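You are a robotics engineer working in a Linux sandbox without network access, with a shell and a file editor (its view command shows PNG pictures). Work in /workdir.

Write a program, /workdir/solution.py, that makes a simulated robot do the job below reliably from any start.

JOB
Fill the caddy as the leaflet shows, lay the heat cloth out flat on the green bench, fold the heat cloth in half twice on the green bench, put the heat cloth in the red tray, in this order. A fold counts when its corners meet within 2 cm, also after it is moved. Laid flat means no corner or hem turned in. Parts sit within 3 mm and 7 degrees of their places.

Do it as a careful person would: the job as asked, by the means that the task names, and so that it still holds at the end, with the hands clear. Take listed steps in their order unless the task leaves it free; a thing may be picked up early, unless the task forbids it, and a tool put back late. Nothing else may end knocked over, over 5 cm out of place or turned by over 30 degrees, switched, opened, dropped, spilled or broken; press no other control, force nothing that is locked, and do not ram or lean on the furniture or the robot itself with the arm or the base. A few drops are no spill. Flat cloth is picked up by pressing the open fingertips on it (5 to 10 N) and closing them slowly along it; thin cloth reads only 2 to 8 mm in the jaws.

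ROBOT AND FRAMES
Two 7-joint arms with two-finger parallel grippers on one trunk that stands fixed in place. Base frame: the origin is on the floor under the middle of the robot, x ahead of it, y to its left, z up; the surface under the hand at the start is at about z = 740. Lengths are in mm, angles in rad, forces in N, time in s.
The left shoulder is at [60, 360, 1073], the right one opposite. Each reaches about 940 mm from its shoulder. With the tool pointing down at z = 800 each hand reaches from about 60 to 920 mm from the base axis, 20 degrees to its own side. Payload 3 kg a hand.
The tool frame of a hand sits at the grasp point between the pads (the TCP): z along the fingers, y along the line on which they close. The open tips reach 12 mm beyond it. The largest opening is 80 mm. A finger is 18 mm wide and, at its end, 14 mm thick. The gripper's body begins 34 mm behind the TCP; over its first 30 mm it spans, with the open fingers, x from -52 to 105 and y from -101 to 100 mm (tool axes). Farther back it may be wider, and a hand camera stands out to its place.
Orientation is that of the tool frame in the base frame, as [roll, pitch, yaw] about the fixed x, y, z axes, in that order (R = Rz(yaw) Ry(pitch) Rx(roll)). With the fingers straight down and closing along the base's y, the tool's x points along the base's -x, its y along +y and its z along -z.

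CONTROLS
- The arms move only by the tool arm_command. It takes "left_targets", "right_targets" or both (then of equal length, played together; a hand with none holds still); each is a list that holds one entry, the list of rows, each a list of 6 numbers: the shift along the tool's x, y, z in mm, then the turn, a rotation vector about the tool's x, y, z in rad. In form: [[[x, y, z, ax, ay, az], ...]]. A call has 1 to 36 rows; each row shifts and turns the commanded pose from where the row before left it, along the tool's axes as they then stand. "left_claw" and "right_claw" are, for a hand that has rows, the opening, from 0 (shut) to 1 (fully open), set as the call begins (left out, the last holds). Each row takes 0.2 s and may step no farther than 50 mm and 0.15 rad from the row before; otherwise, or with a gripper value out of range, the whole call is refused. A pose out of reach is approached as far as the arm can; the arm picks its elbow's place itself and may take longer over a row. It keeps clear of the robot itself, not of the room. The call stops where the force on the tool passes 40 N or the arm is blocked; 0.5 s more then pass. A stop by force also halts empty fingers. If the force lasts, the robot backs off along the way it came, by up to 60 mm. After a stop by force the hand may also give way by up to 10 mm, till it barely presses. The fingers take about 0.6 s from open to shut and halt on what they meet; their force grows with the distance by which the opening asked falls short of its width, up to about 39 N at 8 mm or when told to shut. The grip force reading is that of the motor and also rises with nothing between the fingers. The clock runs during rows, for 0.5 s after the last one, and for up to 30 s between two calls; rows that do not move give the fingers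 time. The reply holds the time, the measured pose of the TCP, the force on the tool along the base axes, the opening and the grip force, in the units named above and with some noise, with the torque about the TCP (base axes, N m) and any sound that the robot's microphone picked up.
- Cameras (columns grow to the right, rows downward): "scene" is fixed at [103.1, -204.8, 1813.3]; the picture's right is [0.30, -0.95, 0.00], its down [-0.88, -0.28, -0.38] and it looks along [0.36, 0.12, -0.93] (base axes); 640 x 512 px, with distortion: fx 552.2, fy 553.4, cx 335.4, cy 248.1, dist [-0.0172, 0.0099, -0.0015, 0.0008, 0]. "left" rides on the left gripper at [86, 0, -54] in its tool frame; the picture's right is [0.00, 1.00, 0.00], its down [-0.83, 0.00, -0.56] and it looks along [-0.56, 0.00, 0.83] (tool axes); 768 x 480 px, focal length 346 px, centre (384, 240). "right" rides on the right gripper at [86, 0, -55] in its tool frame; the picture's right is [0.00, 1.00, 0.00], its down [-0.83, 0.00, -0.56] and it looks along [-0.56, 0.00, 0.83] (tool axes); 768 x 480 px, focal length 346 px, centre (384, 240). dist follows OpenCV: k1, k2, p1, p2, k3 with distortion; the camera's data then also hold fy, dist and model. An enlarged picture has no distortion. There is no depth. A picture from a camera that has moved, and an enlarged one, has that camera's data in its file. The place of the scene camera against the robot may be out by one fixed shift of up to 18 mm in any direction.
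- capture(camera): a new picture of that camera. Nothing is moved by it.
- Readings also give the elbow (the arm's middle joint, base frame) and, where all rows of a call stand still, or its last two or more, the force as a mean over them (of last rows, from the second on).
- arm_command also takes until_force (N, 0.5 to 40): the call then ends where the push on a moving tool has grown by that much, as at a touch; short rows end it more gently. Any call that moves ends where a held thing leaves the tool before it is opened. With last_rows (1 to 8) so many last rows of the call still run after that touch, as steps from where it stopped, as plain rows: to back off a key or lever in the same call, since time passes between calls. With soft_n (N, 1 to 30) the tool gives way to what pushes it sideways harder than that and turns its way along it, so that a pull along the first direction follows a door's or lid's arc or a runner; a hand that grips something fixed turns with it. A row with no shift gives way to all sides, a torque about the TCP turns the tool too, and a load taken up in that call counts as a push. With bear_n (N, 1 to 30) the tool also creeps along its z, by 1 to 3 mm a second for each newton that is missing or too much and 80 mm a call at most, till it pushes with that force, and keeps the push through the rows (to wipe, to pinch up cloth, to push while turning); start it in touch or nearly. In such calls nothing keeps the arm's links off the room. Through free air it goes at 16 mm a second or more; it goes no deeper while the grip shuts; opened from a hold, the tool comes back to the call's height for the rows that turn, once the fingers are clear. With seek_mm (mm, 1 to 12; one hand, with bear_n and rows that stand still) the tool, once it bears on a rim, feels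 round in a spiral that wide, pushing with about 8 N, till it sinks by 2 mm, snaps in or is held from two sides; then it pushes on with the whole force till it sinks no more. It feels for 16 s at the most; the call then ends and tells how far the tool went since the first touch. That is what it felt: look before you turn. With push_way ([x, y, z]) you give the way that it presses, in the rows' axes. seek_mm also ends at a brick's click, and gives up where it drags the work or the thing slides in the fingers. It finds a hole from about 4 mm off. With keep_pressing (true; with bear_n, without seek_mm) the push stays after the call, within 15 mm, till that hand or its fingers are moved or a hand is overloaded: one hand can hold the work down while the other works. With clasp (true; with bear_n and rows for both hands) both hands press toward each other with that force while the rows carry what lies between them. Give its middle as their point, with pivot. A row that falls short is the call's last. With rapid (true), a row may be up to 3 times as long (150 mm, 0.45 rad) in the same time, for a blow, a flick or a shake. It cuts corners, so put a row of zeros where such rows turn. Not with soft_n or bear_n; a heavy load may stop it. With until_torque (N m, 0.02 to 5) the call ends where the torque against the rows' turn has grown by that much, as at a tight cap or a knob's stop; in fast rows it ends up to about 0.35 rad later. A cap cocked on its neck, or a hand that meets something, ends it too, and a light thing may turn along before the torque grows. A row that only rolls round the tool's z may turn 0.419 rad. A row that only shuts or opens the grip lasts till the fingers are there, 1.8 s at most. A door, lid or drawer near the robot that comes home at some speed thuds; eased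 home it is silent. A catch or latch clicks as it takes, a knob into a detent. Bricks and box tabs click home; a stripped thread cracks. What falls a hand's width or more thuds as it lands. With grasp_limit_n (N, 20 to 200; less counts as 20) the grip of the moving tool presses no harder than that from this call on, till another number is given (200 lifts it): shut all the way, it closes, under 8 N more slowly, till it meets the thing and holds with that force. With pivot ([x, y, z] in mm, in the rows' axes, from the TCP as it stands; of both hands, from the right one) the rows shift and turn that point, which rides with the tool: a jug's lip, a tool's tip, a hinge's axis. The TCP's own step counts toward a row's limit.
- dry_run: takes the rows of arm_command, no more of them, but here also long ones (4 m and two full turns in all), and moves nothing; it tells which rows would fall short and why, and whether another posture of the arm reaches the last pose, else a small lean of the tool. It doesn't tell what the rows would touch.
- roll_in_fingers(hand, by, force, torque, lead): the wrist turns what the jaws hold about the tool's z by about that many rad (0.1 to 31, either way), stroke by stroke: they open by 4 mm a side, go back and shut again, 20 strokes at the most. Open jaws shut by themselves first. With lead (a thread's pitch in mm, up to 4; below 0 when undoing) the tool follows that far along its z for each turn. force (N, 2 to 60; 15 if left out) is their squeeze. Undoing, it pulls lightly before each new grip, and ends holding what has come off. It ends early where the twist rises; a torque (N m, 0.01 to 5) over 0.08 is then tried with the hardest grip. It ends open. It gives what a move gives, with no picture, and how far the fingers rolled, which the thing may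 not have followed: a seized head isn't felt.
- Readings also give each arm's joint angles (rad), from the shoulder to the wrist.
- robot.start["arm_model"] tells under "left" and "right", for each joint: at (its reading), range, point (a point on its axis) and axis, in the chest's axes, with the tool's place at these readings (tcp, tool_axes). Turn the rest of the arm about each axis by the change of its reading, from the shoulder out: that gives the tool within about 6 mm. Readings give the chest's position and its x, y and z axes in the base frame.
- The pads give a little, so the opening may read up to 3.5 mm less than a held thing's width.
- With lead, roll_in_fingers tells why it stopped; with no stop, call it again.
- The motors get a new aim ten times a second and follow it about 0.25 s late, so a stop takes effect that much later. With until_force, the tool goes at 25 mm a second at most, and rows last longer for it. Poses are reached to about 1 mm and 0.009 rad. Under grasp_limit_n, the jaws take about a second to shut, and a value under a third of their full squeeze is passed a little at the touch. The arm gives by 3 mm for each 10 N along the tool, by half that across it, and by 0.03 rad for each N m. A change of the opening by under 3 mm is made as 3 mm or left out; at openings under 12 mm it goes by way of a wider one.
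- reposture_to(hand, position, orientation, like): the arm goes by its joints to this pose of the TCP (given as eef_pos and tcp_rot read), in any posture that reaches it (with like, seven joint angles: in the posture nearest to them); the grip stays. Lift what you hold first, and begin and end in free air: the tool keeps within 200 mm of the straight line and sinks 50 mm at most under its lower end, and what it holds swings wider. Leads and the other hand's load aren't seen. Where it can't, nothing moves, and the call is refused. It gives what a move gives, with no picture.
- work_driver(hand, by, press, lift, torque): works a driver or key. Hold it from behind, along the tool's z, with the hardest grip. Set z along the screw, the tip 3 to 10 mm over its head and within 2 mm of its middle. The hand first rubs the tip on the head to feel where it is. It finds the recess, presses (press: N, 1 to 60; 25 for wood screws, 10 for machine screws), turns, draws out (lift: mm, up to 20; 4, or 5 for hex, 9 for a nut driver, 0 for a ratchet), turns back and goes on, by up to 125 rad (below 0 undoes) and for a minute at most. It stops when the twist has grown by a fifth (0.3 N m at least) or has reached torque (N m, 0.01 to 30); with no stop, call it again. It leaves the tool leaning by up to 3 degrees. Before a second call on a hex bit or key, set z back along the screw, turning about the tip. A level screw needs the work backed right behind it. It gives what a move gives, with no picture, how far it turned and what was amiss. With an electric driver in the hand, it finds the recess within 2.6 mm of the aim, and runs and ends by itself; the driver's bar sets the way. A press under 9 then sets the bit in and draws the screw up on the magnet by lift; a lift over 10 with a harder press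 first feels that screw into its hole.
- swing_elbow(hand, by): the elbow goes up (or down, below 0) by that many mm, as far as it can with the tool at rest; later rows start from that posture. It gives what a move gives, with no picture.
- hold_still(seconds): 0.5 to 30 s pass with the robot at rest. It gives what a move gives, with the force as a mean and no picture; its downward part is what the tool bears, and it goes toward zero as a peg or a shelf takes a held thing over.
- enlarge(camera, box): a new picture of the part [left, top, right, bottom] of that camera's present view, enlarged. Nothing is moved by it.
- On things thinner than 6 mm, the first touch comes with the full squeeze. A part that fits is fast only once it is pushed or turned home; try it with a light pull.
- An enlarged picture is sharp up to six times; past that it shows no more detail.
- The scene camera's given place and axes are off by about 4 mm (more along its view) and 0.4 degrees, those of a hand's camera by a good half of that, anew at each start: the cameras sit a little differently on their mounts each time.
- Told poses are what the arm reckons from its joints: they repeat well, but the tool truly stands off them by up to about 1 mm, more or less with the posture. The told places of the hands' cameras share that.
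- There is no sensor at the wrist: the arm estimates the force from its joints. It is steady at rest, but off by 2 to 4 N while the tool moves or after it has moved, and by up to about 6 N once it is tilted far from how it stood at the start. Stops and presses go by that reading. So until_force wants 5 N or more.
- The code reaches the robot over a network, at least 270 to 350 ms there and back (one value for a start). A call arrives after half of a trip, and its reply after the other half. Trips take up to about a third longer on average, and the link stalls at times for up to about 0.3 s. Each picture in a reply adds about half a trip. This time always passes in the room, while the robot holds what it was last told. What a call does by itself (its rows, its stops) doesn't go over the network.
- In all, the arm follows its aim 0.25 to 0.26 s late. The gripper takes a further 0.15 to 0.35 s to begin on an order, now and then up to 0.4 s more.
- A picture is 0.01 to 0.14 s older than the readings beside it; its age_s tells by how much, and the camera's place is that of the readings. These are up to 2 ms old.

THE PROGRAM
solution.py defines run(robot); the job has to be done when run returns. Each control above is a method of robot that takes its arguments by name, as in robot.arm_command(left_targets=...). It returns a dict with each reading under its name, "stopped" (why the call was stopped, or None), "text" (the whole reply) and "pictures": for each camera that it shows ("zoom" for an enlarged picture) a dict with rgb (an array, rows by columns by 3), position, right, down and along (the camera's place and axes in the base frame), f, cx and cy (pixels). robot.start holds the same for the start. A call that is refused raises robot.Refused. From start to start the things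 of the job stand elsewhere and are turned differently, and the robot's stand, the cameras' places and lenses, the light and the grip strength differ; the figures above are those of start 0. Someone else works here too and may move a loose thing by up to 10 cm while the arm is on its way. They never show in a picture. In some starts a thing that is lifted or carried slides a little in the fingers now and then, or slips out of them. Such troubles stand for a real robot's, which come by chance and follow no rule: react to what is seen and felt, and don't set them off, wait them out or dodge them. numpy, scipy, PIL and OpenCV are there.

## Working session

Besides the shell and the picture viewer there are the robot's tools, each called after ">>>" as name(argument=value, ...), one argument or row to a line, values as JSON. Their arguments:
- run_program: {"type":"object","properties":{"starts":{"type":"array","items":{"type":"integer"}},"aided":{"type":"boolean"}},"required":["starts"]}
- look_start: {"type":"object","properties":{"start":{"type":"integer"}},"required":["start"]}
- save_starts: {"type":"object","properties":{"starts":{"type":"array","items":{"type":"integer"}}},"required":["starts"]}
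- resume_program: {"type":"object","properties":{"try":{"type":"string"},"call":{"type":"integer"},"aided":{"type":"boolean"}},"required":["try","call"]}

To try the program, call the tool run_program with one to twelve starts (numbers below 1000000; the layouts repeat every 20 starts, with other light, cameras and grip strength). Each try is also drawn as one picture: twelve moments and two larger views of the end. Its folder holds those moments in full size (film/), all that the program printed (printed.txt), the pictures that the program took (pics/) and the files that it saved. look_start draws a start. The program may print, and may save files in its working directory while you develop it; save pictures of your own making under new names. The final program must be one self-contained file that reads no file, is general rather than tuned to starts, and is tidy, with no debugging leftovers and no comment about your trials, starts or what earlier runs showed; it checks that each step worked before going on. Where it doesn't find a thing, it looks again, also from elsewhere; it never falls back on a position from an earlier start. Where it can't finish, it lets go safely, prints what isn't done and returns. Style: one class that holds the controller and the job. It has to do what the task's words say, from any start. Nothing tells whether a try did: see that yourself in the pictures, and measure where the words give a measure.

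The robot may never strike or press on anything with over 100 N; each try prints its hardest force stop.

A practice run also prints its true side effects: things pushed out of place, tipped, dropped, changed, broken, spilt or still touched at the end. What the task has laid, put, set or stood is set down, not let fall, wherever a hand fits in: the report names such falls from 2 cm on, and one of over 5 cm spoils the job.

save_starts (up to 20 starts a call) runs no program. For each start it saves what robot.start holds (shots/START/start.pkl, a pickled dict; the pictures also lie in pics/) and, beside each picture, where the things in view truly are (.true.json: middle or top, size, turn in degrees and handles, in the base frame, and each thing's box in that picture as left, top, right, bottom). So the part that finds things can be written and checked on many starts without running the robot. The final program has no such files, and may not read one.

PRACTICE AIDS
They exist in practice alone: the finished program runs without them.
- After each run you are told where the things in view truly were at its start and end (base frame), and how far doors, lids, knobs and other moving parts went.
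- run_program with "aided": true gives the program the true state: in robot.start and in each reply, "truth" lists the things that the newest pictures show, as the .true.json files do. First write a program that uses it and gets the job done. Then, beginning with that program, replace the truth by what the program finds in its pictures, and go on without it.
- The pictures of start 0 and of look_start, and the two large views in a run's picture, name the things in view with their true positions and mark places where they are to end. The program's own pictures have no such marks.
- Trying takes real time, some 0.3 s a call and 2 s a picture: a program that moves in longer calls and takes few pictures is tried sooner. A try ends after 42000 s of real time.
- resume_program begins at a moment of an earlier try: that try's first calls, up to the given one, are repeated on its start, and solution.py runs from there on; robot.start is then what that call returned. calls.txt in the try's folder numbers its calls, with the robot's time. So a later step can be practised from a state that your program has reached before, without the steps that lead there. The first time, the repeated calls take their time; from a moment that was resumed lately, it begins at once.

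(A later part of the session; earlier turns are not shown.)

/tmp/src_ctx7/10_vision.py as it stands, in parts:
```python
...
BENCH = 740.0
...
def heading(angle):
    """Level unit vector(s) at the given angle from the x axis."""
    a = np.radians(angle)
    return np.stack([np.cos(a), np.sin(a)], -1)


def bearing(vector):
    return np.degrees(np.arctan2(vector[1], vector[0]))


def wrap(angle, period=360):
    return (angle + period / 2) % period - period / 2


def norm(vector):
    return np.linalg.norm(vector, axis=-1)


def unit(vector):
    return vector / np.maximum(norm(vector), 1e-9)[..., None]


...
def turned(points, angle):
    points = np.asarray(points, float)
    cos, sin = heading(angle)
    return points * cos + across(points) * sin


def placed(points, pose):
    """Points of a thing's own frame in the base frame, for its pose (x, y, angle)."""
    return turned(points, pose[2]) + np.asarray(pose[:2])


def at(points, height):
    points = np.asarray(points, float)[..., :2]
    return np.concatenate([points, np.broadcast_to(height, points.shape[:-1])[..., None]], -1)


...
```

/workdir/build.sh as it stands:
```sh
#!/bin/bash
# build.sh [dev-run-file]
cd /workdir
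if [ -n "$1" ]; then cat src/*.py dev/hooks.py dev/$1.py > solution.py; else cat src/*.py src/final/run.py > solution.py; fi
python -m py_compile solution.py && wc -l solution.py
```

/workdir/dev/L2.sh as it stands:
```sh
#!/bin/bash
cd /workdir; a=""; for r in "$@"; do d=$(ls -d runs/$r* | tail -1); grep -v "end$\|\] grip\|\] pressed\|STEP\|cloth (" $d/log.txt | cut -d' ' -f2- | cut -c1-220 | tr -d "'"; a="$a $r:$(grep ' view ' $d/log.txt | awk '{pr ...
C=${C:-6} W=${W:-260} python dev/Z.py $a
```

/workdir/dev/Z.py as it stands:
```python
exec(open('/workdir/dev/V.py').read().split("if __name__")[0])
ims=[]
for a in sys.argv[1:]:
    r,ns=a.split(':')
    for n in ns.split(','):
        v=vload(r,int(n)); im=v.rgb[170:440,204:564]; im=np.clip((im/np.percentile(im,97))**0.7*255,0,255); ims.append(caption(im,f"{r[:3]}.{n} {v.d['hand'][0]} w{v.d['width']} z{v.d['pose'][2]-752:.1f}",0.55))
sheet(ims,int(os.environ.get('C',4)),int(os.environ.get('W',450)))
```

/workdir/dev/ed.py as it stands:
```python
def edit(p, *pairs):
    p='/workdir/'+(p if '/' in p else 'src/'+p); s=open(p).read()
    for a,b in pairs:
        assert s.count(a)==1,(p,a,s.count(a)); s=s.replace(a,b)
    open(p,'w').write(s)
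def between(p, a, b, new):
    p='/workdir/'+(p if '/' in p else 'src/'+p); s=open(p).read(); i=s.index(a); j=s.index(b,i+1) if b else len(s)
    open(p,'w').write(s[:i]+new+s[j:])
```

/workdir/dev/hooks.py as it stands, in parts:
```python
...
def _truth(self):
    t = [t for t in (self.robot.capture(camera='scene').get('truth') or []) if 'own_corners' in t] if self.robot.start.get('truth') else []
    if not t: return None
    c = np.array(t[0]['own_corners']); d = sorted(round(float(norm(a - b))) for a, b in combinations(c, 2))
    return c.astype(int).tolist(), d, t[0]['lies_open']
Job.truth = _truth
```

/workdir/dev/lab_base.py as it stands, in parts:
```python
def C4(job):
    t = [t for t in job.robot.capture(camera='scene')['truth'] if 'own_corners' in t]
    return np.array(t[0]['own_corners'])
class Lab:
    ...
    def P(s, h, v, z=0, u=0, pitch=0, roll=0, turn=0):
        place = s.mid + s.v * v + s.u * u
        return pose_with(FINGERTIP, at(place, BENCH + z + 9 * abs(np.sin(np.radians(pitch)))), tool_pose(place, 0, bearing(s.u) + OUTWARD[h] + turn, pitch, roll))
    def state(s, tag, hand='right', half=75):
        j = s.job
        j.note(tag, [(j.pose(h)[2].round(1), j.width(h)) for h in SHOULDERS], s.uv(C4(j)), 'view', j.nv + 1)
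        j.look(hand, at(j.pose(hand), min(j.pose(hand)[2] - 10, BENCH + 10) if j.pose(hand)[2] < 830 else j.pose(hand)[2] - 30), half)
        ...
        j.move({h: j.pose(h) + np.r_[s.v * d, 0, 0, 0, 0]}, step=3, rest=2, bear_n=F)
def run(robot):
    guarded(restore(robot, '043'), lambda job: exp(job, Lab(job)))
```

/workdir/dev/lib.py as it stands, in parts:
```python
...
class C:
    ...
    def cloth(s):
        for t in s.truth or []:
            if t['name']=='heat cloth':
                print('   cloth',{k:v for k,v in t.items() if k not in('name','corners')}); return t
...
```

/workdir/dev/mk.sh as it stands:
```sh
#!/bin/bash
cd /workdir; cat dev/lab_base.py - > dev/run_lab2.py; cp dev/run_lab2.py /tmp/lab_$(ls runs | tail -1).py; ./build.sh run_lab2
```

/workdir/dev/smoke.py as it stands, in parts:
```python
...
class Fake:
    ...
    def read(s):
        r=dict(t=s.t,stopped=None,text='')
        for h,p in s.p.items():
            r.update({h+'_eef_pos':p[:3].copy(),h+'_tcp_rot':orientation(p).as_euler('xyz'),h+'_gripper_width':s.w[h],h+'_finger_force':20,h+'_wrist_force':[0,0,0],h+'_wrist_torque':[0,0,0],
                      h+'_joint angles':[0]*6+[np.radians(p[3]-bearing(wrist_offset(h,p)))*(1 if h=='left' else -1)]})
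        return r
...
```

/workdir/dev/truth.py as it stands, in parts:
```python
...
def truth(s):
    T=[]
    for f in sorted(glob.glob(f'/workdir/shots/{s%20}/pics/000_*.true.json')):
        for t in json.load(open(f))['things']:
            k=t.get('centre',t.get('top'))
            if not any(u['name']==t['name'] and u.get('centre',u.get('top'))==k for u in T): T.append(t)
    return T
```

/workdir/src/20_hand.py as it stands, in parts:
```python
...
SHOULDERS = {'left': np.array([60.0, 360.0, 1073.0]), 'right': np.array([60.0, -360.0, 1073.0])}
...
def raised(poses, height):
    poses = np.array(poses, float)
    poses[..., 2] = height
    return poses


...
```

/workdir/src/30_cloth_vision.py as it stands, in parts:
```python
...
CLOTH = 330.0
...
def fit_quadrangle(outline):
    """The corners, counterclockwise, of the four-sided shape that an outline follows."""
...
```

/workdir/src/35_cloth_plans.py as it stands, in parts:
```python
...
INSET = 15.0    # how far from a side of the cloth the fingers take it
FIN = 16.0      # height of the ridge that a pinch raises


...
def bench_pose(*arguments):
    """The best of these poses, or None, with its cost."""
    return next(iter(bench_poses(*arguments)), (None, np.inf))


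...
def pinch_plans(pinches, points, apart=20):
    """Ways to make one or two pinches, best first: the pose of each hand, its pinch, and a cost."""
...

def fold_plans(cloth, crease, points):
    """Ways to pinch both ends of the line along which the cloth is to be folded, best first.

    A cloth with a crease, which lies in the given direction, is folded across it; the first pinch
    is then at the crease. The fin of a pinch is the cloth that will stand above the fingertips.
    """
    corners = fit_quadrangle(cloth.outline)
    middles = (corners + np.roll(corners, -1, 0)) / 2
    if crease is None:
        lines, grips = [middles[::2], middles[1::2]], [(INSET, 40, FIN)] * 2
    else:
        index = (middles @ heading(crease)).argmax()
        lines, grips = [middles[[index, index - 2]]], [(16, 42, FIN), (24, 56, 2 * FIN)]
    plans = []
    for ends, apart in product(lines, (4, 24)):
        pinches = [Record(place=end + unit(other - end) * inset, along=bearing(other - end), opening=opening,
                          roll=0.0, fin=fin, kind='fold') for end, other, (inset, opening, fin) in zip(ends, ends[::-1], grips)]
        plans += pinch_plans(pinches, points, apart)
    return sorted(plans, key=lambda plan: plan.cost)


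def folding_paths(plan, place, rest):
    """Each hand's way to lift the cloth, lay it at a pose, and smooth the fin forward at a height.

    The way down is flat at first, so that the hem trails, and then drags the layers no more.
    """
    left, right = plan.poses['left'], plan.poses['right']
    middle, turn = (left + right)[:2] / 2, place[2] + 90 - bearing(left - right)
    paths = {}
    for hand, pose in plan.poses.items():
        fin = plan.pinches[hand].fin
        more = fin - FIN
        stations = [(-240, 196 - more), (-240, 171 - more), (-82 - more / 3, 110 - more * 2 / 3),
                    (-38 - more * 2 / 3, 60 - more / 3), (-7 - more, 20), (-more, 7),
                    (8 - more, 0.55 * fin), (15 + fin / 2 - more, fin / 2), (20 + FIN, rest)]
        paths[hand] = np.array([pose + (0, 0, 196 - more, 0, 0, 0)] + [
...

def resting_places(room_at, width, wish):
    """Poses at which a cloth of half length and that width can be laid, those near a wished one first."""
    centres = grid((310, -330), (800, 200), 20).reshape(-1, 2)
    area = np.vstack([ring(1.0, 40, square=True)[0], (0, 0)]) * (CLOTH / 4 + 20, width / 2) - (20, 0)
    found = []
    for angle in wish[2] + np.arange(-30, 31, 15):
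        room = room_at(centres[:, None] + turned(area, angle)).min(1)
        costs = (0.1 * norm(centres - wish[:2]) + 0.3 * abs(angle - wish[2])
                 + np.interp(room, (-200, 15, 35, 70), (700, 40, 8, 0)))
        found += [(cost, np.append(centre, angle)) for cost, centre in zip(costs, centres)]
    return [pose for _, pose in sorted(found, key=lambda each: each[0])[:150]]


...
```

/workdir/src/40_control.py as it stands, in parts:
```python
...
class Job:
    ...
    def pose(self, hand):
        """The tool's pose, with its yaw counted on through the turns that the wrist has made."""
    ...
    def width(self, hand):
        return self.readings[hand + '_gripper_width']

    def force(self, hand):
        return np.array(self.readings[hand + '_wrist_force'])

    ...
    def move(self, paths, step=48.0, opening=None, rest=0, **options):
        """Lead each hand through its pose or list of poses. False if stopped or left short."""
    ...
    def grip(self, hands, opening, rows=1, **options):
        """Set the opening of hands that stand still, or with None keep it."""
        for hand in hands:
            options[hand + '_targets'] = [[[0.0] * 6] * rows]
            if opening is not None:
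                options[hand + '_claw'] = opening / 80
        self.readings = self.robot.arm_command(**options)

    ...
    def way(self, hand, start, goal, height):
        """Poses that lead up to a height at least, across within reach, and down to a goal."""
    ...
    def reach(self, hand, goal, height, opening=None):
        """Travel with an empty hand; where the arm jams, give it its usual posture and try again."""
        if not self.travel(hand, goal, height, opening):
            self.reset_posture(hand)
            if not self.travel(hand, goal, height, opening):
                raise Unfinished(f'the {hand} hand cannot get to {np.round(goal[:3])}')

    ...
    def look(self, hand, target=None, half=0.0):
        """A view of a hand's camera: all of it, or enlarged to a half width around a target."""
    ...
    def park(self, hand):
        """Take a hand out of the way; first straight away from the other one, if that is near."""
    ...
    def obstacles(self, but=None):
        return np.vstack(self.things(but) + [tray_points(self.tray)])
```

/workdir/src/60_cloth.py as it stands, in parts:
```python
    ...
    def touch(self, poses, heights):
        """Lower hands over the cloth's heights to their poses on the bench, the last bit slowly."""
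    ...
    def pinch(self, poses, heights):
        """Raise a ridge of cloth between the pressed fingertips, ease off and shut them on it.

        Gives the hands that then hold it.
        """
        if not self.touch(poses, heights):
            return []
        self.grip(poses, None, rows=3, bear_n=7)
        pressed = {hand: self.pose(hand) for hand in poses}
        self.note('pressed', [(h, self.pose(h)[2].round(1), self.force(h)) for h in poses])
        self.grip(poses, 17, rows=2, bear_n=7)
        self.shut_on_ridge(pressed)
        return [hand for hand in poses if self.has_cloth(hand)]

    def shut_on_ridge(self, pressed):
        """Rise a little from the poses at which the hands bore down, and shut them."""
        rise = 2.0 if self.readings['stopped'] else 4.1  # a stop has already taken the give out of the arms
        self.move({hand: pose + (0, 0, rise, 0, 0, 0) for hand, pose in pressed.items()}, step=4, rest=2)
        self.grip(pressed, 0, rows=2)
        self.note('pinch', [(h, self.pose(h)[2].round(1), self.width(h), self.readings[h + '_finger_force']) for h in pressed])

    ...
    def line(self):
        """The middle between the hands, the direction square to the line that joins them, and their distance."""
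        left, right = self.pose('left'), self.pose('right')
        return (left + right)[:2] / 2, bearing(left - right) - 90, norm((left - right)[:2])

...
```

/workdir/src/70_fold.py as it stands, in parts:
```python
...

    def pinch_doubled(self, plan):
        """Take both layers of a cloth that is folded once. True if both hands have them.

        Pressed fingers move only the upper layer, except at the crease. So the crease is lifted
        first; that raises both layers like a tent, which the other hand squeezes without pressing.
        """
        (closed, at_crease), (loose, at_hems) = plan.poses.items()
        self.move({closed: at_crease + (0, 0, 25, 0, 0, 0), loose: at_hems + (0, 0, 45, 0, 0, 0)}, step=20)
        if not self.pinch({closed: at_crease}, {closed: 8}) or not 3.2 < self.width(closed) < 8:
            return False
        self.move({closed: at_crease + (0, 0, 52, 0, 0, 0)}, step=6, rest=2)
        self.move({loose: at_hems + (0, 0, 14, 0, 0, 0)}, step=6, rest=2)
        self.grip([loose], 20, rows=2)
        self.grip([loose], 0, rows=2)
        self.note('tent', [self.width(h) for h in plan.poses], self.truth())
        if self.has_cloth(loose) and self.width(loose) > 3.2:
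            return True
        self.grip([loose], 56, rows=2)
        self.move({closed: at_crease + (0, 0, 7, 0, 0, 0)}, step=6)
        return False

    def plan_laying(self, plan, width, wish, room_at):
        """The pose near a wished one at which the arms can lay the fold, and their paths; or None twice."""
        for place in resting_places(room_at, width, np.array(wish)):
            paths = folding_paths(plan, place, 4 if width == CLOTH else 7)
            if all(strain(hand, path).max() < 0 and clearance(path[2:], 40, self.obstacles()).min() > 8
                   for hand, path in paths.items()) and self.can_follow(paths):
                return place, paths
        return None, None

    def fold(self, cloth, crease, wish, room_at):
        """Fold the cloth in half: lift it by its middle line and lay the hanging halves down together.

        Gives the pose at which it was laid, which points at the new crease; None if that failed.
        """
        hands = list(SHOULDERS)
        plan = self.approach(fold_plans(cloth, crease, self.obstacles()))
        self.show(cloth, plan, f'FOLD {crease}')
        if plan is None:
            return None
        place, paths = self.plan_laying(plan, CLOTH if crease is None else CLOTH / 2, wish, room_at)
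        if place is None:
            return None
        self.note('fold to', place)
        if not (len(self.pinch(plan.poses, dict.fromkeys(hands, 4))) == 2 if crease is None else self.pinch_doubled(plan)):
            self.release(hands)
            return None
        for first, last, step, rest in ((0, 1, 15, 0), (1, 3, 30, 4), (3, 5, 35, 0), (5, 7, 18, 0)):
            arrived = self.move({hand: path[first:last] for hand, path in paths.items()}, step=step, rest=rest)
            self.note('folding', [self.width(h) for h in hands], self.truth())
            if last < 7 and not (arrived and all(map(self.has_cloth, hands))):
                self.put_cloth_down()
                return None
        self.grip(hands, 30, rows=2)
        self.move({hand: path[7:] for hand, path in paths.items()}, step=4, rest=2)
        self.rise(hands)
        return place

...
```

>>> resume_program(
  try="062_start116",
  call=239,
  aided=true,
)

```text
start 116: the program ran to its end; ended at 571 s after 34 calls; force stops 0; side effects: kit tray was pushed out of place; picture: runs/074_start116/film.png
truly, at the start (base frame, mm): wooden caddy middle [519.0, 327.0, 757.0], turned -82.0 degrees; green stringer tube middle [617.0, 415.0, 797.0], turned -101.0 degrees; red stringer tube middle [622.0, 293.0, 797.0], turned -71.0 degrees; blue stringer tube middle [617.0, 201.0, 797.0], turned -62.0 degrees; black stringer tube middle [615.0, 124.0, 797.0], turned -69.0 degrees; short candle middle [412.0, 466.0, 779.0], turned -113.0 degrees; short candle middle [356.0, 261.0, 779.0], turned -127.0 degrees; candle block middle [559.0, 172.0, 765.0], turned -37.0 degrees; glue bottle middle [445.0, 543.0, 784.0], turned 109.0 degrees; heat cloth middle [537.0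, -24.0, 759.0], its own corners [[526.0, 71.0, 747.0], [455.0, -52.0, 741.0], [499.0, -168.0, 741.0], [672.0, 14.0, 741.0]], 30% lying open; green bench top [670.0, -7.0, 740.0], turned 90.0 degrees; kit tray top [540.0, -385.0, 744.0], turned -90.0 degrees; leaflet middle [829.0, 302.0, 873.0], turned -99.0 degrees; red tray middle [540.0, -385.0, 755.0], turned -90.0 degrees
truly, at the end (base frame, mm): wooden caddy middle [519.0, 328.0, 757.0], turned -83.0 degrees; green stringer tube middle [556.0, 269.0, 805.0], turned -104.0 degrees; red stringer tube middle [539.0, 394.0, 805.0], turned -71.0 degrees; blue stringer tube middle [550.0, 311.0, 805.0], turned -63.0 degrees; black stringer tube middle [545.0, 352.0, 805.0], turned -62.0 degrees; short candle middle [490.0, 343.0, 787.0], turned -150.0 degrees; short candle middle [484.0, 384.0, 787.0], turned -128.0 degrees; candle block middle [493.0, 306.0, 773.0], turned -82.0 degrees; glue bottle middle [500.0, 264.0, 792.0], turned 107.0 degrees; heat cloth middle [608.0, -55.0, 741.0], its own corners [[432.0, 6.0, 742.0], [665.0, -225.0, 743.0], [671.0, -228.0, 743.0], [437.0, 6.0, 741.0]], 51% lying open; green bench top [670.0, -7.0, 740.0], turned 90.0 degrees; leaflet middle [829.0, 302.0, 873.0], turned -99.0 degrees; red tray middle [541.0, -470.0, 755.0], turned -90.0 degrees
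```

```bash
cd /workdir && C=3 W=420 dev/L2.sh 074
```

```text
start [[-173, -4, 1], [-169, 0, 0], [162, -4, 2], [169, 0, 3]]
before [((831.0), 39.9), ((802.2), 39.9)] [[-173, -4, 1], [-169, 0, 0], [162, -4, 2], [169, 0, 3]] view 1
held back [((755.1), 39.9), ((802.6), 39.9)] [[-167, 19, 1], [-163, 24, 0], [159, 18, 2], [164, 21, 3]] view 2
let go [((766.7), 39.9), ((802.5), 39.9)] [[-167, 19, 1], [-163, 24, 0], [158, 19, 2], [165, 22, 3]] view 3
restored [((830.3), 39.9), ((802.5), 39.9)] [[-171, -1, 1], [-167, 4, 0], [164, 0, 2], [170, 4, 3]] view 4
pushed [((830.4), 39.9), ((754.9), 39.9)] [[-166, 17, 2], [-162, 21, 0], [162, 23, 2], [168, 25, 2]] view 5
let go [((830.3), 39.9), ((799.0), 39.9)] [[-166, 17, 1], [-163, 21, 0], [162, 23, 2], [168, 25, 2]] view 6
```

View /workdir/v/m.png

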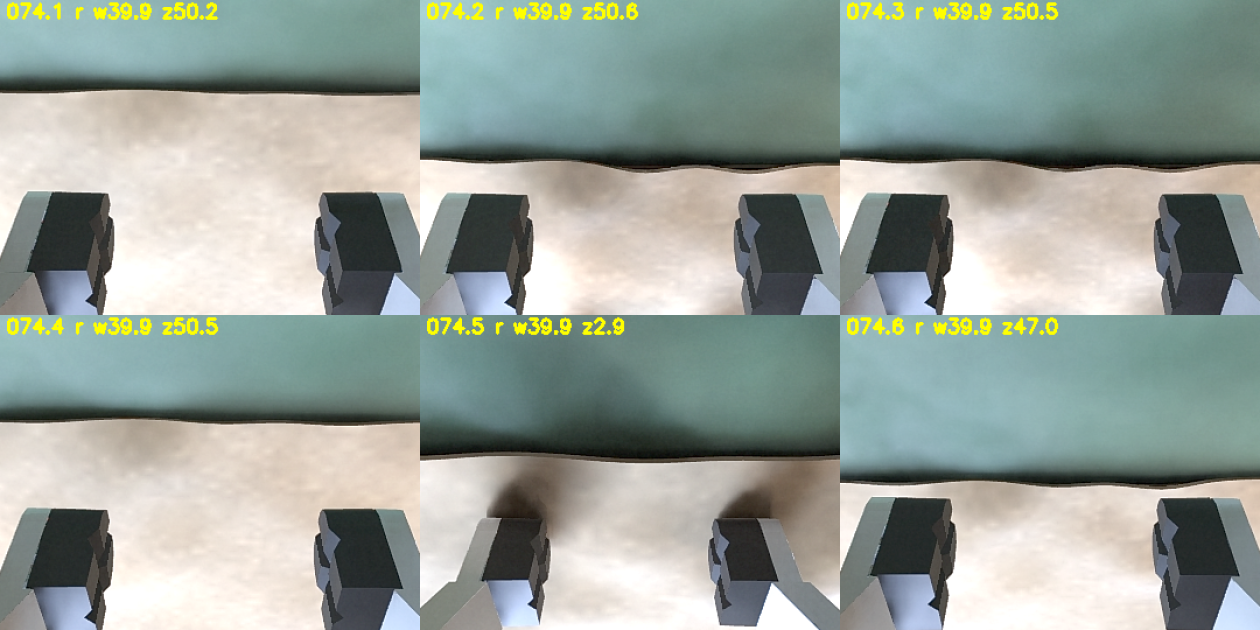

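```bash
cd /workdir; python - <<'E'
exec(open('/workdir/dev/ed.py').read())
edit('dev/lab_base.py', ("def run(robot):", '''    def lay(s, poses, fins, place=(530., -90, -30), rest=7):
        j = s.job; H = list(SHOULDERS); place = np.array(place)
        paths = folding_paths(Record(poses=poses, pinches={h: Record(fin=fins[h]) for h in H}), place, rest)
        def rel(tag):
            c = C4(j); m, a, _ = j.line()
            j.note(tag, [j.width(h) for h in H], np.c_[turned(c[:, :2] - m, -a), c[:, 2] - 741][[0, 3, 2, 1]].astype(int).tolist(), max(round(float(norm(a - b))) for a, b in combinations(c, 2)))
        for first, last, step, rest in ((0, 1, 15, 0), (1, 3, 30, 4), (3, 5, 35, 0), (5, 7, 18, 0)):
            j.move({hand: path[first:last] for hand, path in paths.items()}, step=step, rest=rest)
            if last in (3, 7): rel('hang' if last == 3 else 'laid')
        j.grip(H, 30, rows=2)
        j.move({hand: path[7:] for hand, path in paths.items()}, step=4, rest=2)
        j.move({h: j.pose(h) + (0, 0, 25, 0, 0, 0) for h in H}, step=5, rest=2); rel('FOLDED')
        j.note('end view', j.nv + 1); j.look('right', at(j.pose('right'), BENCH + 10), 110)
def run(robot):'''))
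E
dev/mk.sh <<'E'
def exp(job, L):
    R, S = 'right', 'left'
    poses = {R: L.P(R, 14), S: L.P(S, 146)}
    job.move({R: job.way(R, job.pose(R), L.P(R, 14, 45), 960), S: job.way(S, job.pose(S), L.P(S, 146, 45), 960)}, opening={R: 72, S: 42}, rest=1)
    job.pinch({S: poses[S]}, {S: 8}); L.state('spine')
    job.move({S: L.P(S, 146, 30)}, step=6, rest=2); L.state('lift 30')
    job.touch({R: poses[R]}, {R: 12}); job.grip([R], None, rows=3, bear_n=7); pressed = {R: job.pose(R)}; L.state('pressed')
    job.grip([R], 50, rows=2, bear_n=7); L.state('50')
    job.grip([R], 26, rows=2, bear_n=7); stopped = job.readings['stopped']; L.state('26')
    job.shut_on_ridge(pressed); L.state('shut')
    job.move({R: L.P(R, 14, 30), S: L.P(S, 146, 46)}, step=6, rest=2); L.state('lifted')
    L.lay(poses, {R: 32, S: 16})
E
```

```text
2043 solution.py
```

>>> resume_program(
  try="062_start116",
  call=239,
  aided=true,
)

```text
start 116: the program ran to its end; ended at 585 s after 45 calls; force stops 0; side effects: kit tray was pushed out of place; picture: runs/075_start116/film.png
truly, at the start (base frame, mm): wooden caddy middle [519.0, 327.0, 757.0], turned -82.0 degrees; green stringer tube middle [617.0, 415.0, 797.0], turned -101.0 degrees; red stringer tube middle [622.0, 293.0, 797.0], turned -71.0 degrees; blue stringer tube middle [617.0, 201.0, 797.0], turned -62.0 degrees; black stringer tube middle [615.0, 124.0, 797.0], turned -69.0 degrees; short candle middle [412.0, 466.0, 779.0], turned -113.0 degrees; short candle middle [356.0, 261.0, 779.0], turned -127.0 degrees; candle block middle [559.0, 172.0, 765.0], turned -37.0 degrees; glue bottle middle [445.0, 543.0, 784.0], turned 109.0 degrees; heat cloth middle [537.0, -24.0, 759.0], its own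 corners [[526.0, 71.0, 747.0], [455.0, -52.0, 741.0], [499.0, -168.0, 741.0], [672.0, 14.0, 741.0]], 30% lying open; green bench top [670.0, -7.0, 740.0], turned 90.0 degrees; kit tray top [540.0, -385.0, 744.0], turned -90.0 degrees; leaflet middle [829.0, 302.0, 873.0], turned -99.0 degrees; red tray middle [540.0, -385.0, 755.0], turned -90.0 degrees
truly, at the end (base frame, mm): wooden caddy middle [519.0, 328.0, 757.0], turned -83.0 degrees; green stringer tube middle [556.0, 269.0, 805.0], turned -104.0 degrees; red stringer tube middle [539.0, 394.0, 805.0], turned -71.0 degrees; blue stringer tube middle [550.0, 311.0, 805.0], turned -63.0 degrees; black stringer tube middle [545.0, 352.0, 805.0], turned -62.0 degrees; short candle middle [490.0, 343.0, 787.0], turned -150.0 degrees; short candle middle [484.0, 384.0, 787.0], turned -128.0 degrees; candle block middle [493.0, 306.0, 773.0], turned -82.0 degrees; glue bottle middle [500.0, 264.0, 792.0], turned 107.0 degrees; heat cloth middle [543.0, -108.0, 744.0], its own corners [[439.0, -154.0, 742.0], [449.0, -149.0, 741.0], [428.0, -124.0, 741.0], [441.0, -150.0, 742.0]], 28% lying open; green bench top [670.0, -7.0, 740.0], turned 90.0 degrees; kit tray top [541.0, -470.0, 744.0], turned -90.0 degrees; red tray middle [541.0, -470.0, 755.0], turned -90.0 degrees; leaflet middle [829.0, 302.0, 873.0], turned -99.0 degrees
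```

```bash
cd /workdir && C=4 W=330 dev/L2.sh 075
```

```text
start [[-173, -4, 1], [-169, 0, 0], [162, -4, 2], [169, 0, 3]]
pinch [(left, (755.0), 4.2, 18.3)]
spine [((755.0), 4.2), ((797.7), 72.0)] [[-169, 7, 2], [-165, 9, 0], [158, 9, 2], [165, 12, 3]] view 1
lift 30 [((781.9), 4.2), ((797.7), 72.0)] [[-166, 12, 2], [-162, 14, 0], [155, 13, 2], [162, 16, 2]] view 2
50 [((782.0), 4.2), ((754.9), 49.1)] [[-155, 5, 2], [-152, 9, 0], [145, 9, 2], [152, 12, 2]] view 4
26 [((781.9), 4.2), ((754.9), 26.0)] [[-141, -3, 2], [-138, 1, 0], [132, 2, 2], [140, 4, 2]] view 5
pinch [(right, (758.0), 4.8, 7.5)]
shut [((781.9), 4.2), ((758.0), 4.8)] [[-134, -10, 1], [-131, -6, 0], [133, 2, 2], [142, 5, 2]] view 6
lifted [((798.3), 4.2), ((779.2), 4.2)] [[-128, -11, 1], [-125, -7, 0], [130, 1, 2], [140, 4, 3]] view 7
hang [4.2, 4.2] [[-10, -87, 19], [-9, -81, 18], [3, -65, 0], [12, -80, 20]] 32
laid [4.6, 5.5] [[-130, -105, 3], [-129, -101, 2], [-147, -86, 0], [-115, -95, 0]] 33
FOLDED [29.6, 30.2] [[-145, -101, 1], [-145, -97, 1], [-170, -81, 0], [-139, -92, 0]] 33
end view 8
```

View /workdir/v/m.png

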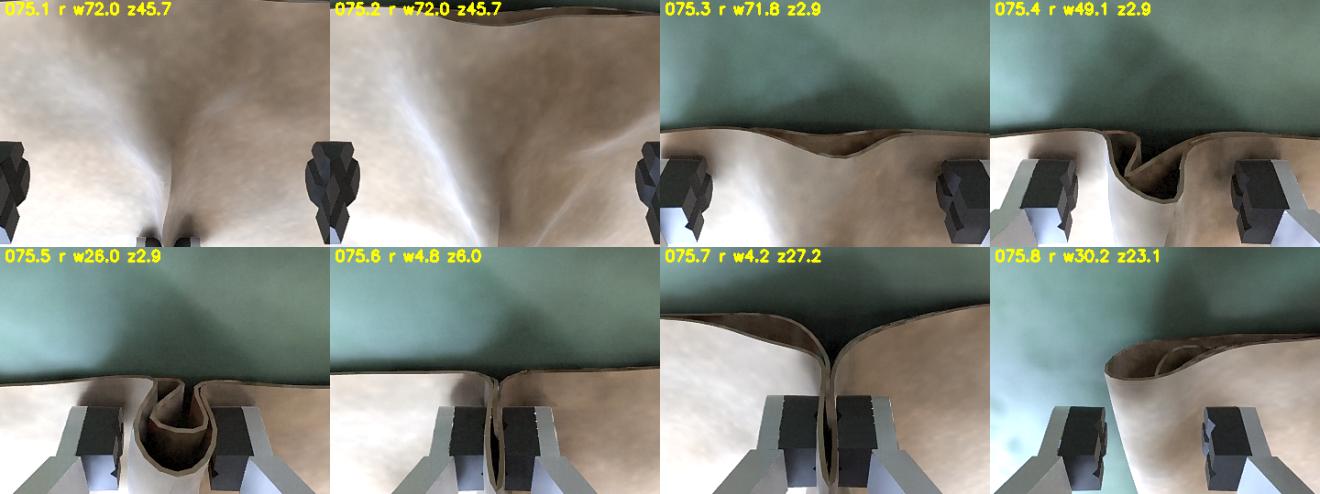

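```bash
cd /workdir; for r in 055 056 057 063 064 065 070 071; do grep -h "{'" runs/$r*/log.txt | grep -v STEP | head -1 | cut -c1-220; grep -h "'open'\|lifted\|shut" runs/$r*/log.txt | grep -v "'one'" | cut -c1-170 | head -5; done
```

```text
[410] {'one': (15, 40, None), 'spine': (16, 42, 0), 'open': (15, 42, -8), 'lead': (0, 0), 'F': (7, 7), 'w1': (17, 13), 'rise': (5, 6), 'slow': {'bear_n': 1}}
[511] arched [('left', 'spine', (754.3), 12.0, 1.4), ('right', 'open', (755.6), 14.1, 5.3)] [[31, -13], [-11, 0], [-8, 1], [8, 4]] 13
[520] shut [('left', 'spine', (756.0), 4.2, 8.0), ('right', 'open', (757.7), 2.1, 22.6)] [[28, -13], [-8, 4], [-6, 6], [7, 6]] 15
[524] lifted [('left', 'spine', (772.0), 4.2, 8.1), ('right', 'open', (772.3), 2.1, 23.1)] [[28, -11], [-11, 6], [-8, 7], [6, 6]] 17
[410] {'one': (15, 40, None), 'spine': (16, 42, 0), 'open': (15, 42, -8), 'lead': (0, 0), 'F': (7, 7), 'w1': (17, 13), 'rise': (5, 6), 'seq': 15}
[527] arched [('left', 'spine', (770.9), 5.0, 3.1), ('right', 'open', (755.6), 13.2, 0.5)] [[16, 8], [-14, 9], [-8, 10], [9, 8]] 13
[537] shut [('left', 'spine', (770.8), 5.0, 2.9), ('right', 'open', (758.8), 2.9, 3.3)] [[22, 2], [-14, 9], [-8, 10], [10, 8]] 15
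[541] lifted [('left', 'spine', (771.8), 5.0, 3.1), ('right', 'open', (772.8), 2.9, 3.0)] [[23, 1], [-14, 9], [-8, 10], [9, 8]] 17
[410] {'one': (15, 40, None), 'spine': (16, 42, 0), 'open': (15, 42, -8), 'lead': (0, -4), 'F': (7, 7), 'w1': (17, 13), 'rise': (5, 6), 'seq': 30}
[524] arched [('left', 'spine', (787.2), 2.5, 23.0), ('right', 'open', (754.9), 13.2, 0.7)] [[19, 16], [-14, 10], [-13, 8], [16, 9]] 13
[534] shut [('left', 'spine', (787.2), 2.5, 23.1), ('right', 'open', (758.3), 5.7, 4.7)] [[16, 19], [-19, 8], [-15, 6], [14, 11]] 15
[538] lifted [('left', 'spine', (772.4), 2.5, 22.6), ('right', 'open', (772.1), 2.5, 23.1)] [[16, 18], [-29, 0], [-20, -1], [13, 11]] 17
[515] {'F': 7, 'w': 42, 'stages': (23,), 'rise': 2, 'pitch': -8, 'inset': 12, 'trials': [{'off': 0}, {'off': -3}, {'off': 3}]}
[543] lifted 0 [((768.7), 4.6, 16.8), ((769.6), 2.7, 9.4)] [19, -17, 9, -12] [False, False] 2
[570] lifted 1 [((768.3), 4.2, 20.8), ((769.8), 2.5, 19.1)] [12, -12, 4, -14] [False, False] 4
[598] lifted 2 [((767.5), 3.6, 22.5), ((768.5), 2.5, 22.7)] [6, -13, 4, -1] [False, False] 6
[515] {'F': 12, 'w': 44, 'stages': (14, 28), 'rise': 1.5, 'pitch': 0, 'inset': 12, 'trials': [{'off': 0}, {'off': -3}, {'off': 3}]}
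[541] lifted 0 [((766.4), 4.2, 22.8), ((767.7), 2.5, 23.6)] [19, -19, 9, -11] [False, False, False] 2
[570] lifted 1 [((767.7), 0.0, 18.2), ((767.9), 2.5, 23.4)] [18, -15, 5, -12] [False, False, False] 4
[599] lifted 2 [((767.9), 4.2, 23.1), ((767.7), 2.1, 17.6)] [4, -10, 5, 0] [False, True, False] 6
[515] {'F': 7, 'w': 44, 'stages': (10, 20, 30), 'rise': 1.5, 'pitch': 0, 'inset': 5, 'trials': [{'off': 0}, {'off': -3}, {'off': 3}]}
[542] lifted 0 [((768.3), 4.6, 23.1), ((768.2), 2.5, 22.9)] [21, -18, 12, -12] [False, False, False, False] 2
[572] lifted 1 [((767.6), 4.6, 23.4), ((768.0), 2.5, 23.0)] [13, -16, 2, -13] [False, False, False, False] 4
[605] lifted 2 [((767.3), 4.2, 3.5), ((768.8), 2.5, 23.0)] [6, -13, 4, 1] [False, False, False, False] 6
[515] {'off': 0, 'inset': 14, 'steps': [('w', 44), ('z', 32, 45), 's', ('p', 5, 19), 's'], 'end': 9, 'iron': (7, 40)}
[539] lifted [((784.2), 4.2, 23.0), ((797.0), 44.9, 0.0)] [6, -9, 6, -9] 1
[552] lifted [((784.2), 4.2, 23.5), ((758.8), 7.6, 14.2)] [18, -29, 17, -24] 3
[556] lifted [((821.6), 4.2, 22.6), ((819.5), 4.4, 22.7)] [45, -65, 42, -59] 4
[575] lifted [((783.6), 30.4, 0.0), ((784.2), 30.4, 0.1)] [109, -208, 94, -240] 5
[515] {'off': 0, 'inset': 14, 'steps': [('w', 42), ('z', 44, 45), 's', ('p', 7, 22, 5), 's'], 'end': 9, 'iron': (7, 40)}
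[539] lifted [((796.4), 4.2, 23.3), ((797.2), 42.0, 0.0)] [8, -12, 8, -12] 1
[553] lifted [((796.4), 4.4, 22.9), ((757.0), 12.6, 21.4)] [21, -26, 19, -22] 3
[557] lifted [((821.5), 4.2, 22.3), ((821.8), 12.6, 21.0)] [36, -57, 34, -43] 4
[575] lifted [((784.9), 29.6, 0.1), ((783.7), 29.6, 0.1)] [104, -217, 47, -281] 5
```

```bash
cd /workdir && python - <<'E'
exec(open('/workdir/dev/ed.py').read())
edit('dev/lab_base.py', ("    def lay(s,", '''    def pinch(s, h, pose, to, F=7, high=6, show=False):
        j = s.job; j.touch({h: pose}, {h: high}); j.grip([h], None, rows=3, bear_n=F); pressed = {h: j.pose(h)}
        if show: s.state('pressed ')
        j.grip([h], to, rows=2, bear_n=F)
        if show: s.state('arched')
        j.shut_on_ridge(pressed)
    def lay(s,'''))
E
dev/mk.sh <<'E'
def exp(job, L):
    R, S = 'right', 'left'
    U = lambda v: -2.75 * (1 - v / 165) - 1.5 * v / 165
    job.move({R: job.way(R, job.pose(R), L.P(R, 146, 30), 960)}, opening=42, rest=1)
    L.pinch(R, L.P(R, 146, u=U(146)), 17); L.state('146')
    for v in (104, 60, 16):
        job.grip([R], 34, rows=2)
        job.move({R: [job.pose(R) + (0, 0, 9, 0, 0, 0), L.P(R, v, 14, u=U(v))]}, step=8, rest=1)
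        if v == 16: L.state('over')
        L.pinch(R, L.P(R, v, u=U(v)), 14, show=v == 16); L.state(str(v))
    poses = {R: L.P(R, 16, u=U(16)), S: L.P(S, 146, u=U(146))}
    job.move({S: job.way(S, job.pose(S), L.P(S, 146, 30), 960)}, opening=30, rest=1)
    L.pinch(S, poses[S], 14)
    job.move({h: p + (0, 0, 30, 0, 0, 0) for h, p in poses.items()}, step=6, rest=2); L.state('lifted')
    L.lay(poses, {R: 16, S: 16})
E
```

```text
2052 solution.py
```

>>> resume_program(
  try="062_start116",
  call=239,
  aided=true,
)

```text
start 116: the program ran to its end; ended at 638 s after 70 calls; force stops 0; side effects: kit tray was pushed out of place; picture: runs/076_start116/film.png
truly, at the start (base frame, mm): wooden caddy middle [519.0, 327.0, 757.0], turned -82.0 degrees; green stringer tube middle [617.0, 415.0, 797.0], turned -101.0 degrees; red stringer tube middle [622.0, 293.0, 797.0], turned -71.0 degrees; blue stringer tube middle [617.0, 201.0, 797.0], turned -62.0 degrees; black stringer tube middle [615.0, 124.0, 797.0], turned -69.0 degrees; short candle middle [412.0, 466.0, 779.0], turned -113.0 degrees; short candle middle [356.0, 261.0, 779.0], turned -127.0 degrees; candle block middle [559.0, 172.0, 765.0], turned -37.0 degrees; glue bottle middle [445.0, 543.0, 784.0], turned 109.0 degrees; heat cloth middle [537.0, -24.0, 759.0], its own corners [[526.0, 71.0, 747.0], [455.0, -52.0, 741.0], [499.0, -168.0, 741.0], [672.0, 14.0, 741.0]], 30% lying open; green bench top [670.0, -7.0, 740.0], turned 90.0 degrees; kit tray top [540.0, -385.0, 744.0], turned -90.0 degrees; leaflet middle [829.0, 302.0, 873.0], turned -99.0 degrees; red tray middle [540.0, -385.0, 755.0], turned -90.0 degrees
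truly, at the end (base frame, mm): wooden caddy middle [519.0, 328.0, 757.0], turned -83.0 degrees; green stringer tube middle [556.0, 269.0, 805.0], turned -104.0 degrees; red stringer tube middle [539.0, 394.0, 805.0], turned -71.0 degrees; blue stringer tube middle [550.0, 311.0, 805.0], turned -63.0 degrees; black stringer tube middle [545.0, 352.0, 805.0], turned -62.0 degrees; short candle middle [490.0, 343.0, 787.0], turned -150.0 degrees; short candle middle [484.0, 384.0, 787.0], turned -128.0 degrees; candle block middle [493.0, 306.0, 773.0], turned -82.0 degrees; glue bottle middle [500.0, 264.0, 792.0], turned 107.0 degrees; heat cloth middle [543.0, -115.0, 744.0], its own corners [[432.0, -153.0, 745.0], [451.0, -158.0, 741.0], [440.0, -152.0, 741.0], [434.0, -149.0, 744.0]], 27% lying open; green bench top [670.0, -7.0, 740.0], turned 90.0 degrees; kit tray top [541.0, -470.0, 744.0], turned -90.0 degrees; red tray middle [541.0, -470.0, 755.0], turned -90.0 degrees; leaflet middle [829.0, 302.0, 873.0], turned -99.0 degrees
```

```bash
cd /workdir && C=5 W=300 dev/L2.sh 076 | grep -v ^pinch
```

```text
start [[-173, -4, 1], [-169, 0, 0], [162, -4, 2], [169, 0, 3]]
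146 [((1079.5), 80.0), ((754.9), 4.2)] [[-169, 7, 2], [-165, 9, 0], [158, 9, 2], [164, 12, 3]] view 1
104 [((1079.5), 80.0), ((755.3), 4.6)] [[-167, 12, 2], [-163, 14, 0], [154, 12, 2], [160, 15, 2]] view 2
60 [((1079.5), 80.0), ((754.8), 4.6)] [[-160, 5, 1], [-157, 7, 0], [148, 4, 2], [153, 7, 2]] view 3
over [((1079.5), 80.0), ((764.7), 33.6)] [[-166, 6, 1], [-165, 9, 0], [153, 5, 2], [158, 7, 2]] view 4
arched [((1079.6), 80.0), ((755.0), 12.6)] [[-159, 0, 1], [-157, 4, 0], [145, 0, 3], [148, 2, 3]] view 6
16 [((1079.5), 80.0), ((757.4), 4.8)] [[-156, -2, 1], [-155, 2, 0], [145, 0, 3], [148, 2, 3]] view 7
lifted [((781.4), 6.1), ((781.5), 4.8)] [[-152, -3, 1], [-151, 1, 0], [138, -3, 3], [142, -2, 3]] view 8
hang [6.1, 4.6] [[-14, -93, 18], [-14, -85, 16], [1, -86, 17], [16, -84, 22]] 32
laid [6.3, 5.7] [[-152, -92, 4], [-152, -87, 2], [-146, -88, 0], [-132, -88, 0]] 20
FOLDED [30.4, 30.0] [[-150, -105, 4], [-150, -101, 3], [-143, -100, 0], [-131, -100, 0]] 20
end view 9
```

View /workdir/v/m.png

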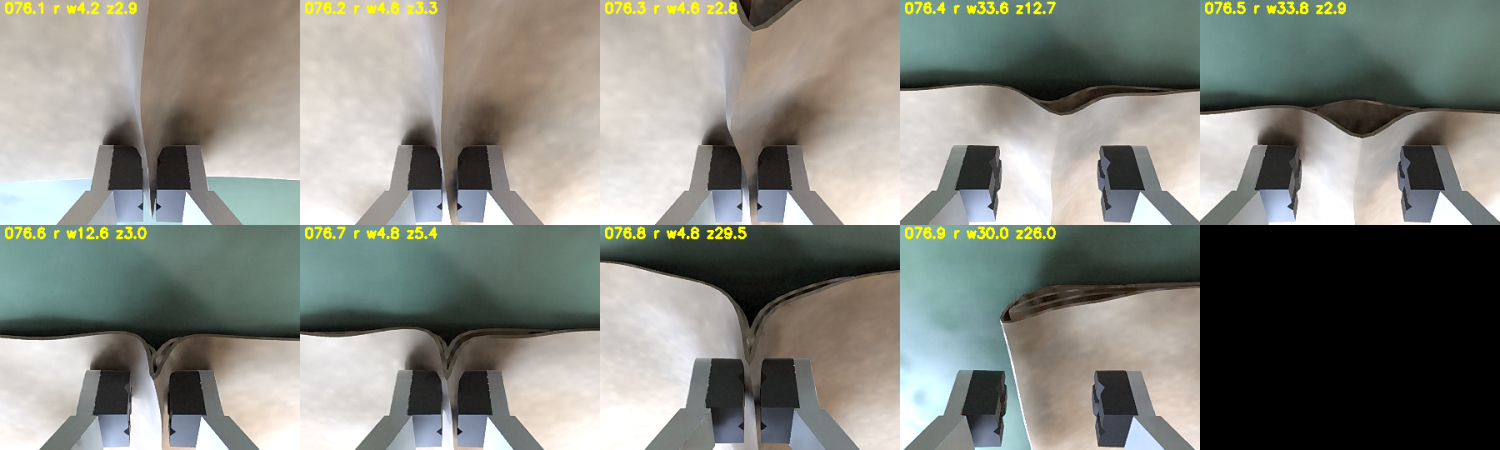

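```bash
cd /workdir; python - <<'E'
exec(open('/workdir/dev/ed.py').read())
between('35_cloth_plans.py', 'def fold_plans', 'def resting_places', '''def fold_plans(cloth, crease, points):
    """Ways to pinch both ends of the line along which the cloth is to be folded, best first.

    A cloth with a crease, which lies in the given direction, is folded across it; the first pinch
    is then the one at the crease.
    """
    corners = fit_quadrangle(cloth.outline)
    middles = (corners + np.roll(corners, -1, 0)) / 2
    if crease is None:
        lines, inset, opening = [middles[::2], middles[1::2]], INSET, 40
    else:
        index = (middles @ heading(crease)).argmax()
        lines, inset, opening = [middles[[index, index - 2]]], INSET + 4, 34
    plans = []
    for ends, apart in product(lines, (4, 24)):
        plans += pinch_plans([Record(place=end + unit(other - end) * inset, along=bearing(other - end), kind='fold',
                                     opening=opening, roll=0.0) for end, other in (ends, ends[::-1])], points, apart)
    return sorted(plans, key=lambda plan: plan.cost)


def folding_paths(plan, place, thickness):
    """Each hand's way to lift the cloth, lay it at a pose, and press the new crease forward and flat.

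    The way down is shallow at first, so that the hems trail, and then drags the layers no more.
    """
    stations = [(-240, 196), (-240, 171), (-82, 110), (-38, 60), (-7, 20), (0, 7),
                (2, 26), (4, 18), (11, 13), (16, 8), (19, thickness)]
    left, right = plan.poses['left'], plan.poses['right']
    middle, turn = (left + right)[:2] / 2, wrap(place[2] + 90 - bearing(left - right))
    return {hand: np.array([pose + (0, 0, 196, 0, 0, 0)] + [
        np.r_[placed((65 + ahead, 0), place) + turned(pose[:2] - middle, turn), pose[2:] + (rise, turn, 0, 0)]
        for ahead, rise in stations]) for hand, pose in plan.poses.items()}


''')
edit('35_cloth_plans.py', ("FIN = 16.0      # height of the ridge that a pinch raises\n", ""))
edit('60_cloth.py', ("        self.grip(poses, 17, rows=2, bear_n=7)\n", "        self.grip(poses, np.clip(0.42 * min(map(self.width, poses)), 14, 17), rows=2, bear_n=7)\n"))
between('70_fold.py', '    def pinch_doubled', '    def plan_laying', '''    def pinch_doubled(self, plan):
        """Take both layers of a cloth that is folded once. True if both hands have them.

        On open cloth a pinch raises only the upper layer, but at the crease it raises both. So one
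        hand pinches its way from the crease to the hems, always on the ridge that its last pinch left.
        """
        (closed, at_crease), (loose, at_hems) = plan.poses.items()
        self.park(closed)
        reached, share, opening = -0.12, 0.0, 42
        for _ in range(9):
            place = at_crease[:2] + (at_hems - at_crease)[:2] * share
            pose = bench_pose(loose, place, at_hems[3], 0, opening, self.obstacles())[0]
            if pose is None or share == 1:
                pose = np.r_[place, at_hems[2:]]
            height = max(self.pose(loose)[2], pose[2] + 13)
            self.move({loose: [raised(self.pose(loose), height), raised(pose, height)]}, step=12, opening=opening, rest=1)
            if self.pinch({loose: pose}, {loose: 6}) and self.width(loose) > 3.3:
                if share == 1:
                    break
                reached, share, opening = share, min(share + 0.34, 1), 34
            else:
                share = (reached + share) / 2
            self.grip([loose], opening, rows=2)
        else:
            return False
        self.reach(closed, at_crease + (0, 0, 30, 0, 0, 0), 960, opening)
        return bool(self.pinch({closed: at_crease}, {closed: 8}))

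''')
edit('70_fold.py', ("4 if width == CLOTH else 7)", "2 if width == CLOTH else 3.5)"),
("""        self.move({hand: path[7:] for hand, path in paths.items()}, step=4, rest=2)
""", """        self.move({hand: path[7] for hand, path in paths.items()}, step=5)
        self.note('let go', self.truth())
        self.grip(hands, 0, rows=2)
        self.move({hand: path[8:] for hand, path in paths.items()}, step=3, rest=2)
        self.note('ironed', [(self.pose(h)[2].round(1), self.force(h)) for h in hands], self.truth())
"""))
edit('dev/hooks.py', ("    return c.astype(int).tolist(), d, t[0]['lies_open']", "    if d[-1] < 120 or d[1] < 60: return (c - c[0] * (1, 1, 0) - (0, 0, 741)).astype(int).tolist() if d[-1] < 120 else '', d[-1:] if d[-1] < 120 else d[:2]\n    return c.astype(int).tolist(), d"))
E
./build.sh run_fold
```

```text
2007 solution.py
```

>>> resume_program(
  try="043_start116",
  call=186,
  aided=true,
)

```text
start 116: the program ran to its end; ended at 705 s after 140 calls; force stops 0; side effects: kit tray was pushed out of place; picture: runs/077_start116/film.png
truly, at the start (base frame, mm): wooden caddy middle [519.0, 327.0, 757.0], turned -82.0 degrees; green stringer tube middle [617.0, 415.0, 797.0], turned -101.0 degrees; red stringer tube middle [622.0, 293.0, 797.0], turned -71.0 degrees; blue stringer tube middle [617.0, 201.0, 797.0], turned -62.0 degrees; black stringer tube middle [615.0, 124.0, 797.0], turned -69.0 degrees; short candle middle [412.0, 466.0, 779.0], turned -113.0 degrees; short candle middle [356.0, 261.0, 779.0], turned -127.0 degrees; candle block middle [559.0, 172.0, 765.0], turned -37.0 degrees; glue bottle middle [445.0, 543.0, 784.0], turned 109.0 degrees; heat cloth middle [537.0, -24.0, 759.0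], its own corners [[526.0, 71.0, 747.0], [455.0, -52.0, 741.0], [499.0, -168.0, 741.0], [672.0, 14.0, 741.0]], 30% lying open; green bench top [670.0, -7.0, 740.0], turned 90.0 degrees; kit tray top [540.0, -385.0, 744.0], turned -90.0 degrees; leaflet middle [829.0, 302.0, 873.0], turned -99.0 degrees; red tray middle [540.0, -385.0, 755.0], turned -90.0 degrees
truly, at the end (base frame, mm): wooden caddy middle [519.0, 328.0, 757.0], turned -83.0 degrees; green stringer tube middle [556.0, 269.0, 805.0], turned -104.0 degrees; red stringer tube middle [539.0, 394.0, 805.0], turned -71.0 degrees; blue stringer tube middle [550.0, 311.0, 805.0], turned -63.0 degrees; black stringer tube middle [545.0, 352.0, 805.0], turned -62.0 degrees; short candle middle [490.0, 343.0, 787.0], turned -150.0 degrees; short candle middle [484.0, 384.0, 787.0], turned -128.0 degrees; candle block middle [493.0, 306.0, 773.0], turned -82.0 degrees; glue bottle middle [500.0, 264.0, 792.0], turned 107.0 degrees; heat cloth middle [596.0, -77.0, 760.0], its own corners [[556.0, -114.0, 742.0], [602.0, -194.0, 741.0], [589.0, -127.0, 741.0], [555.0, -45.0, 741.0]], 22% lying open; green bench top [670.0, -7.0, 740.0], turned 90.0 degrees; kit tray top [541.0, -470.0, 744.0], turned -90.0 degrees; red tray middle [541.0, -470.0, 755.0], turned -90.0 degrees
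```

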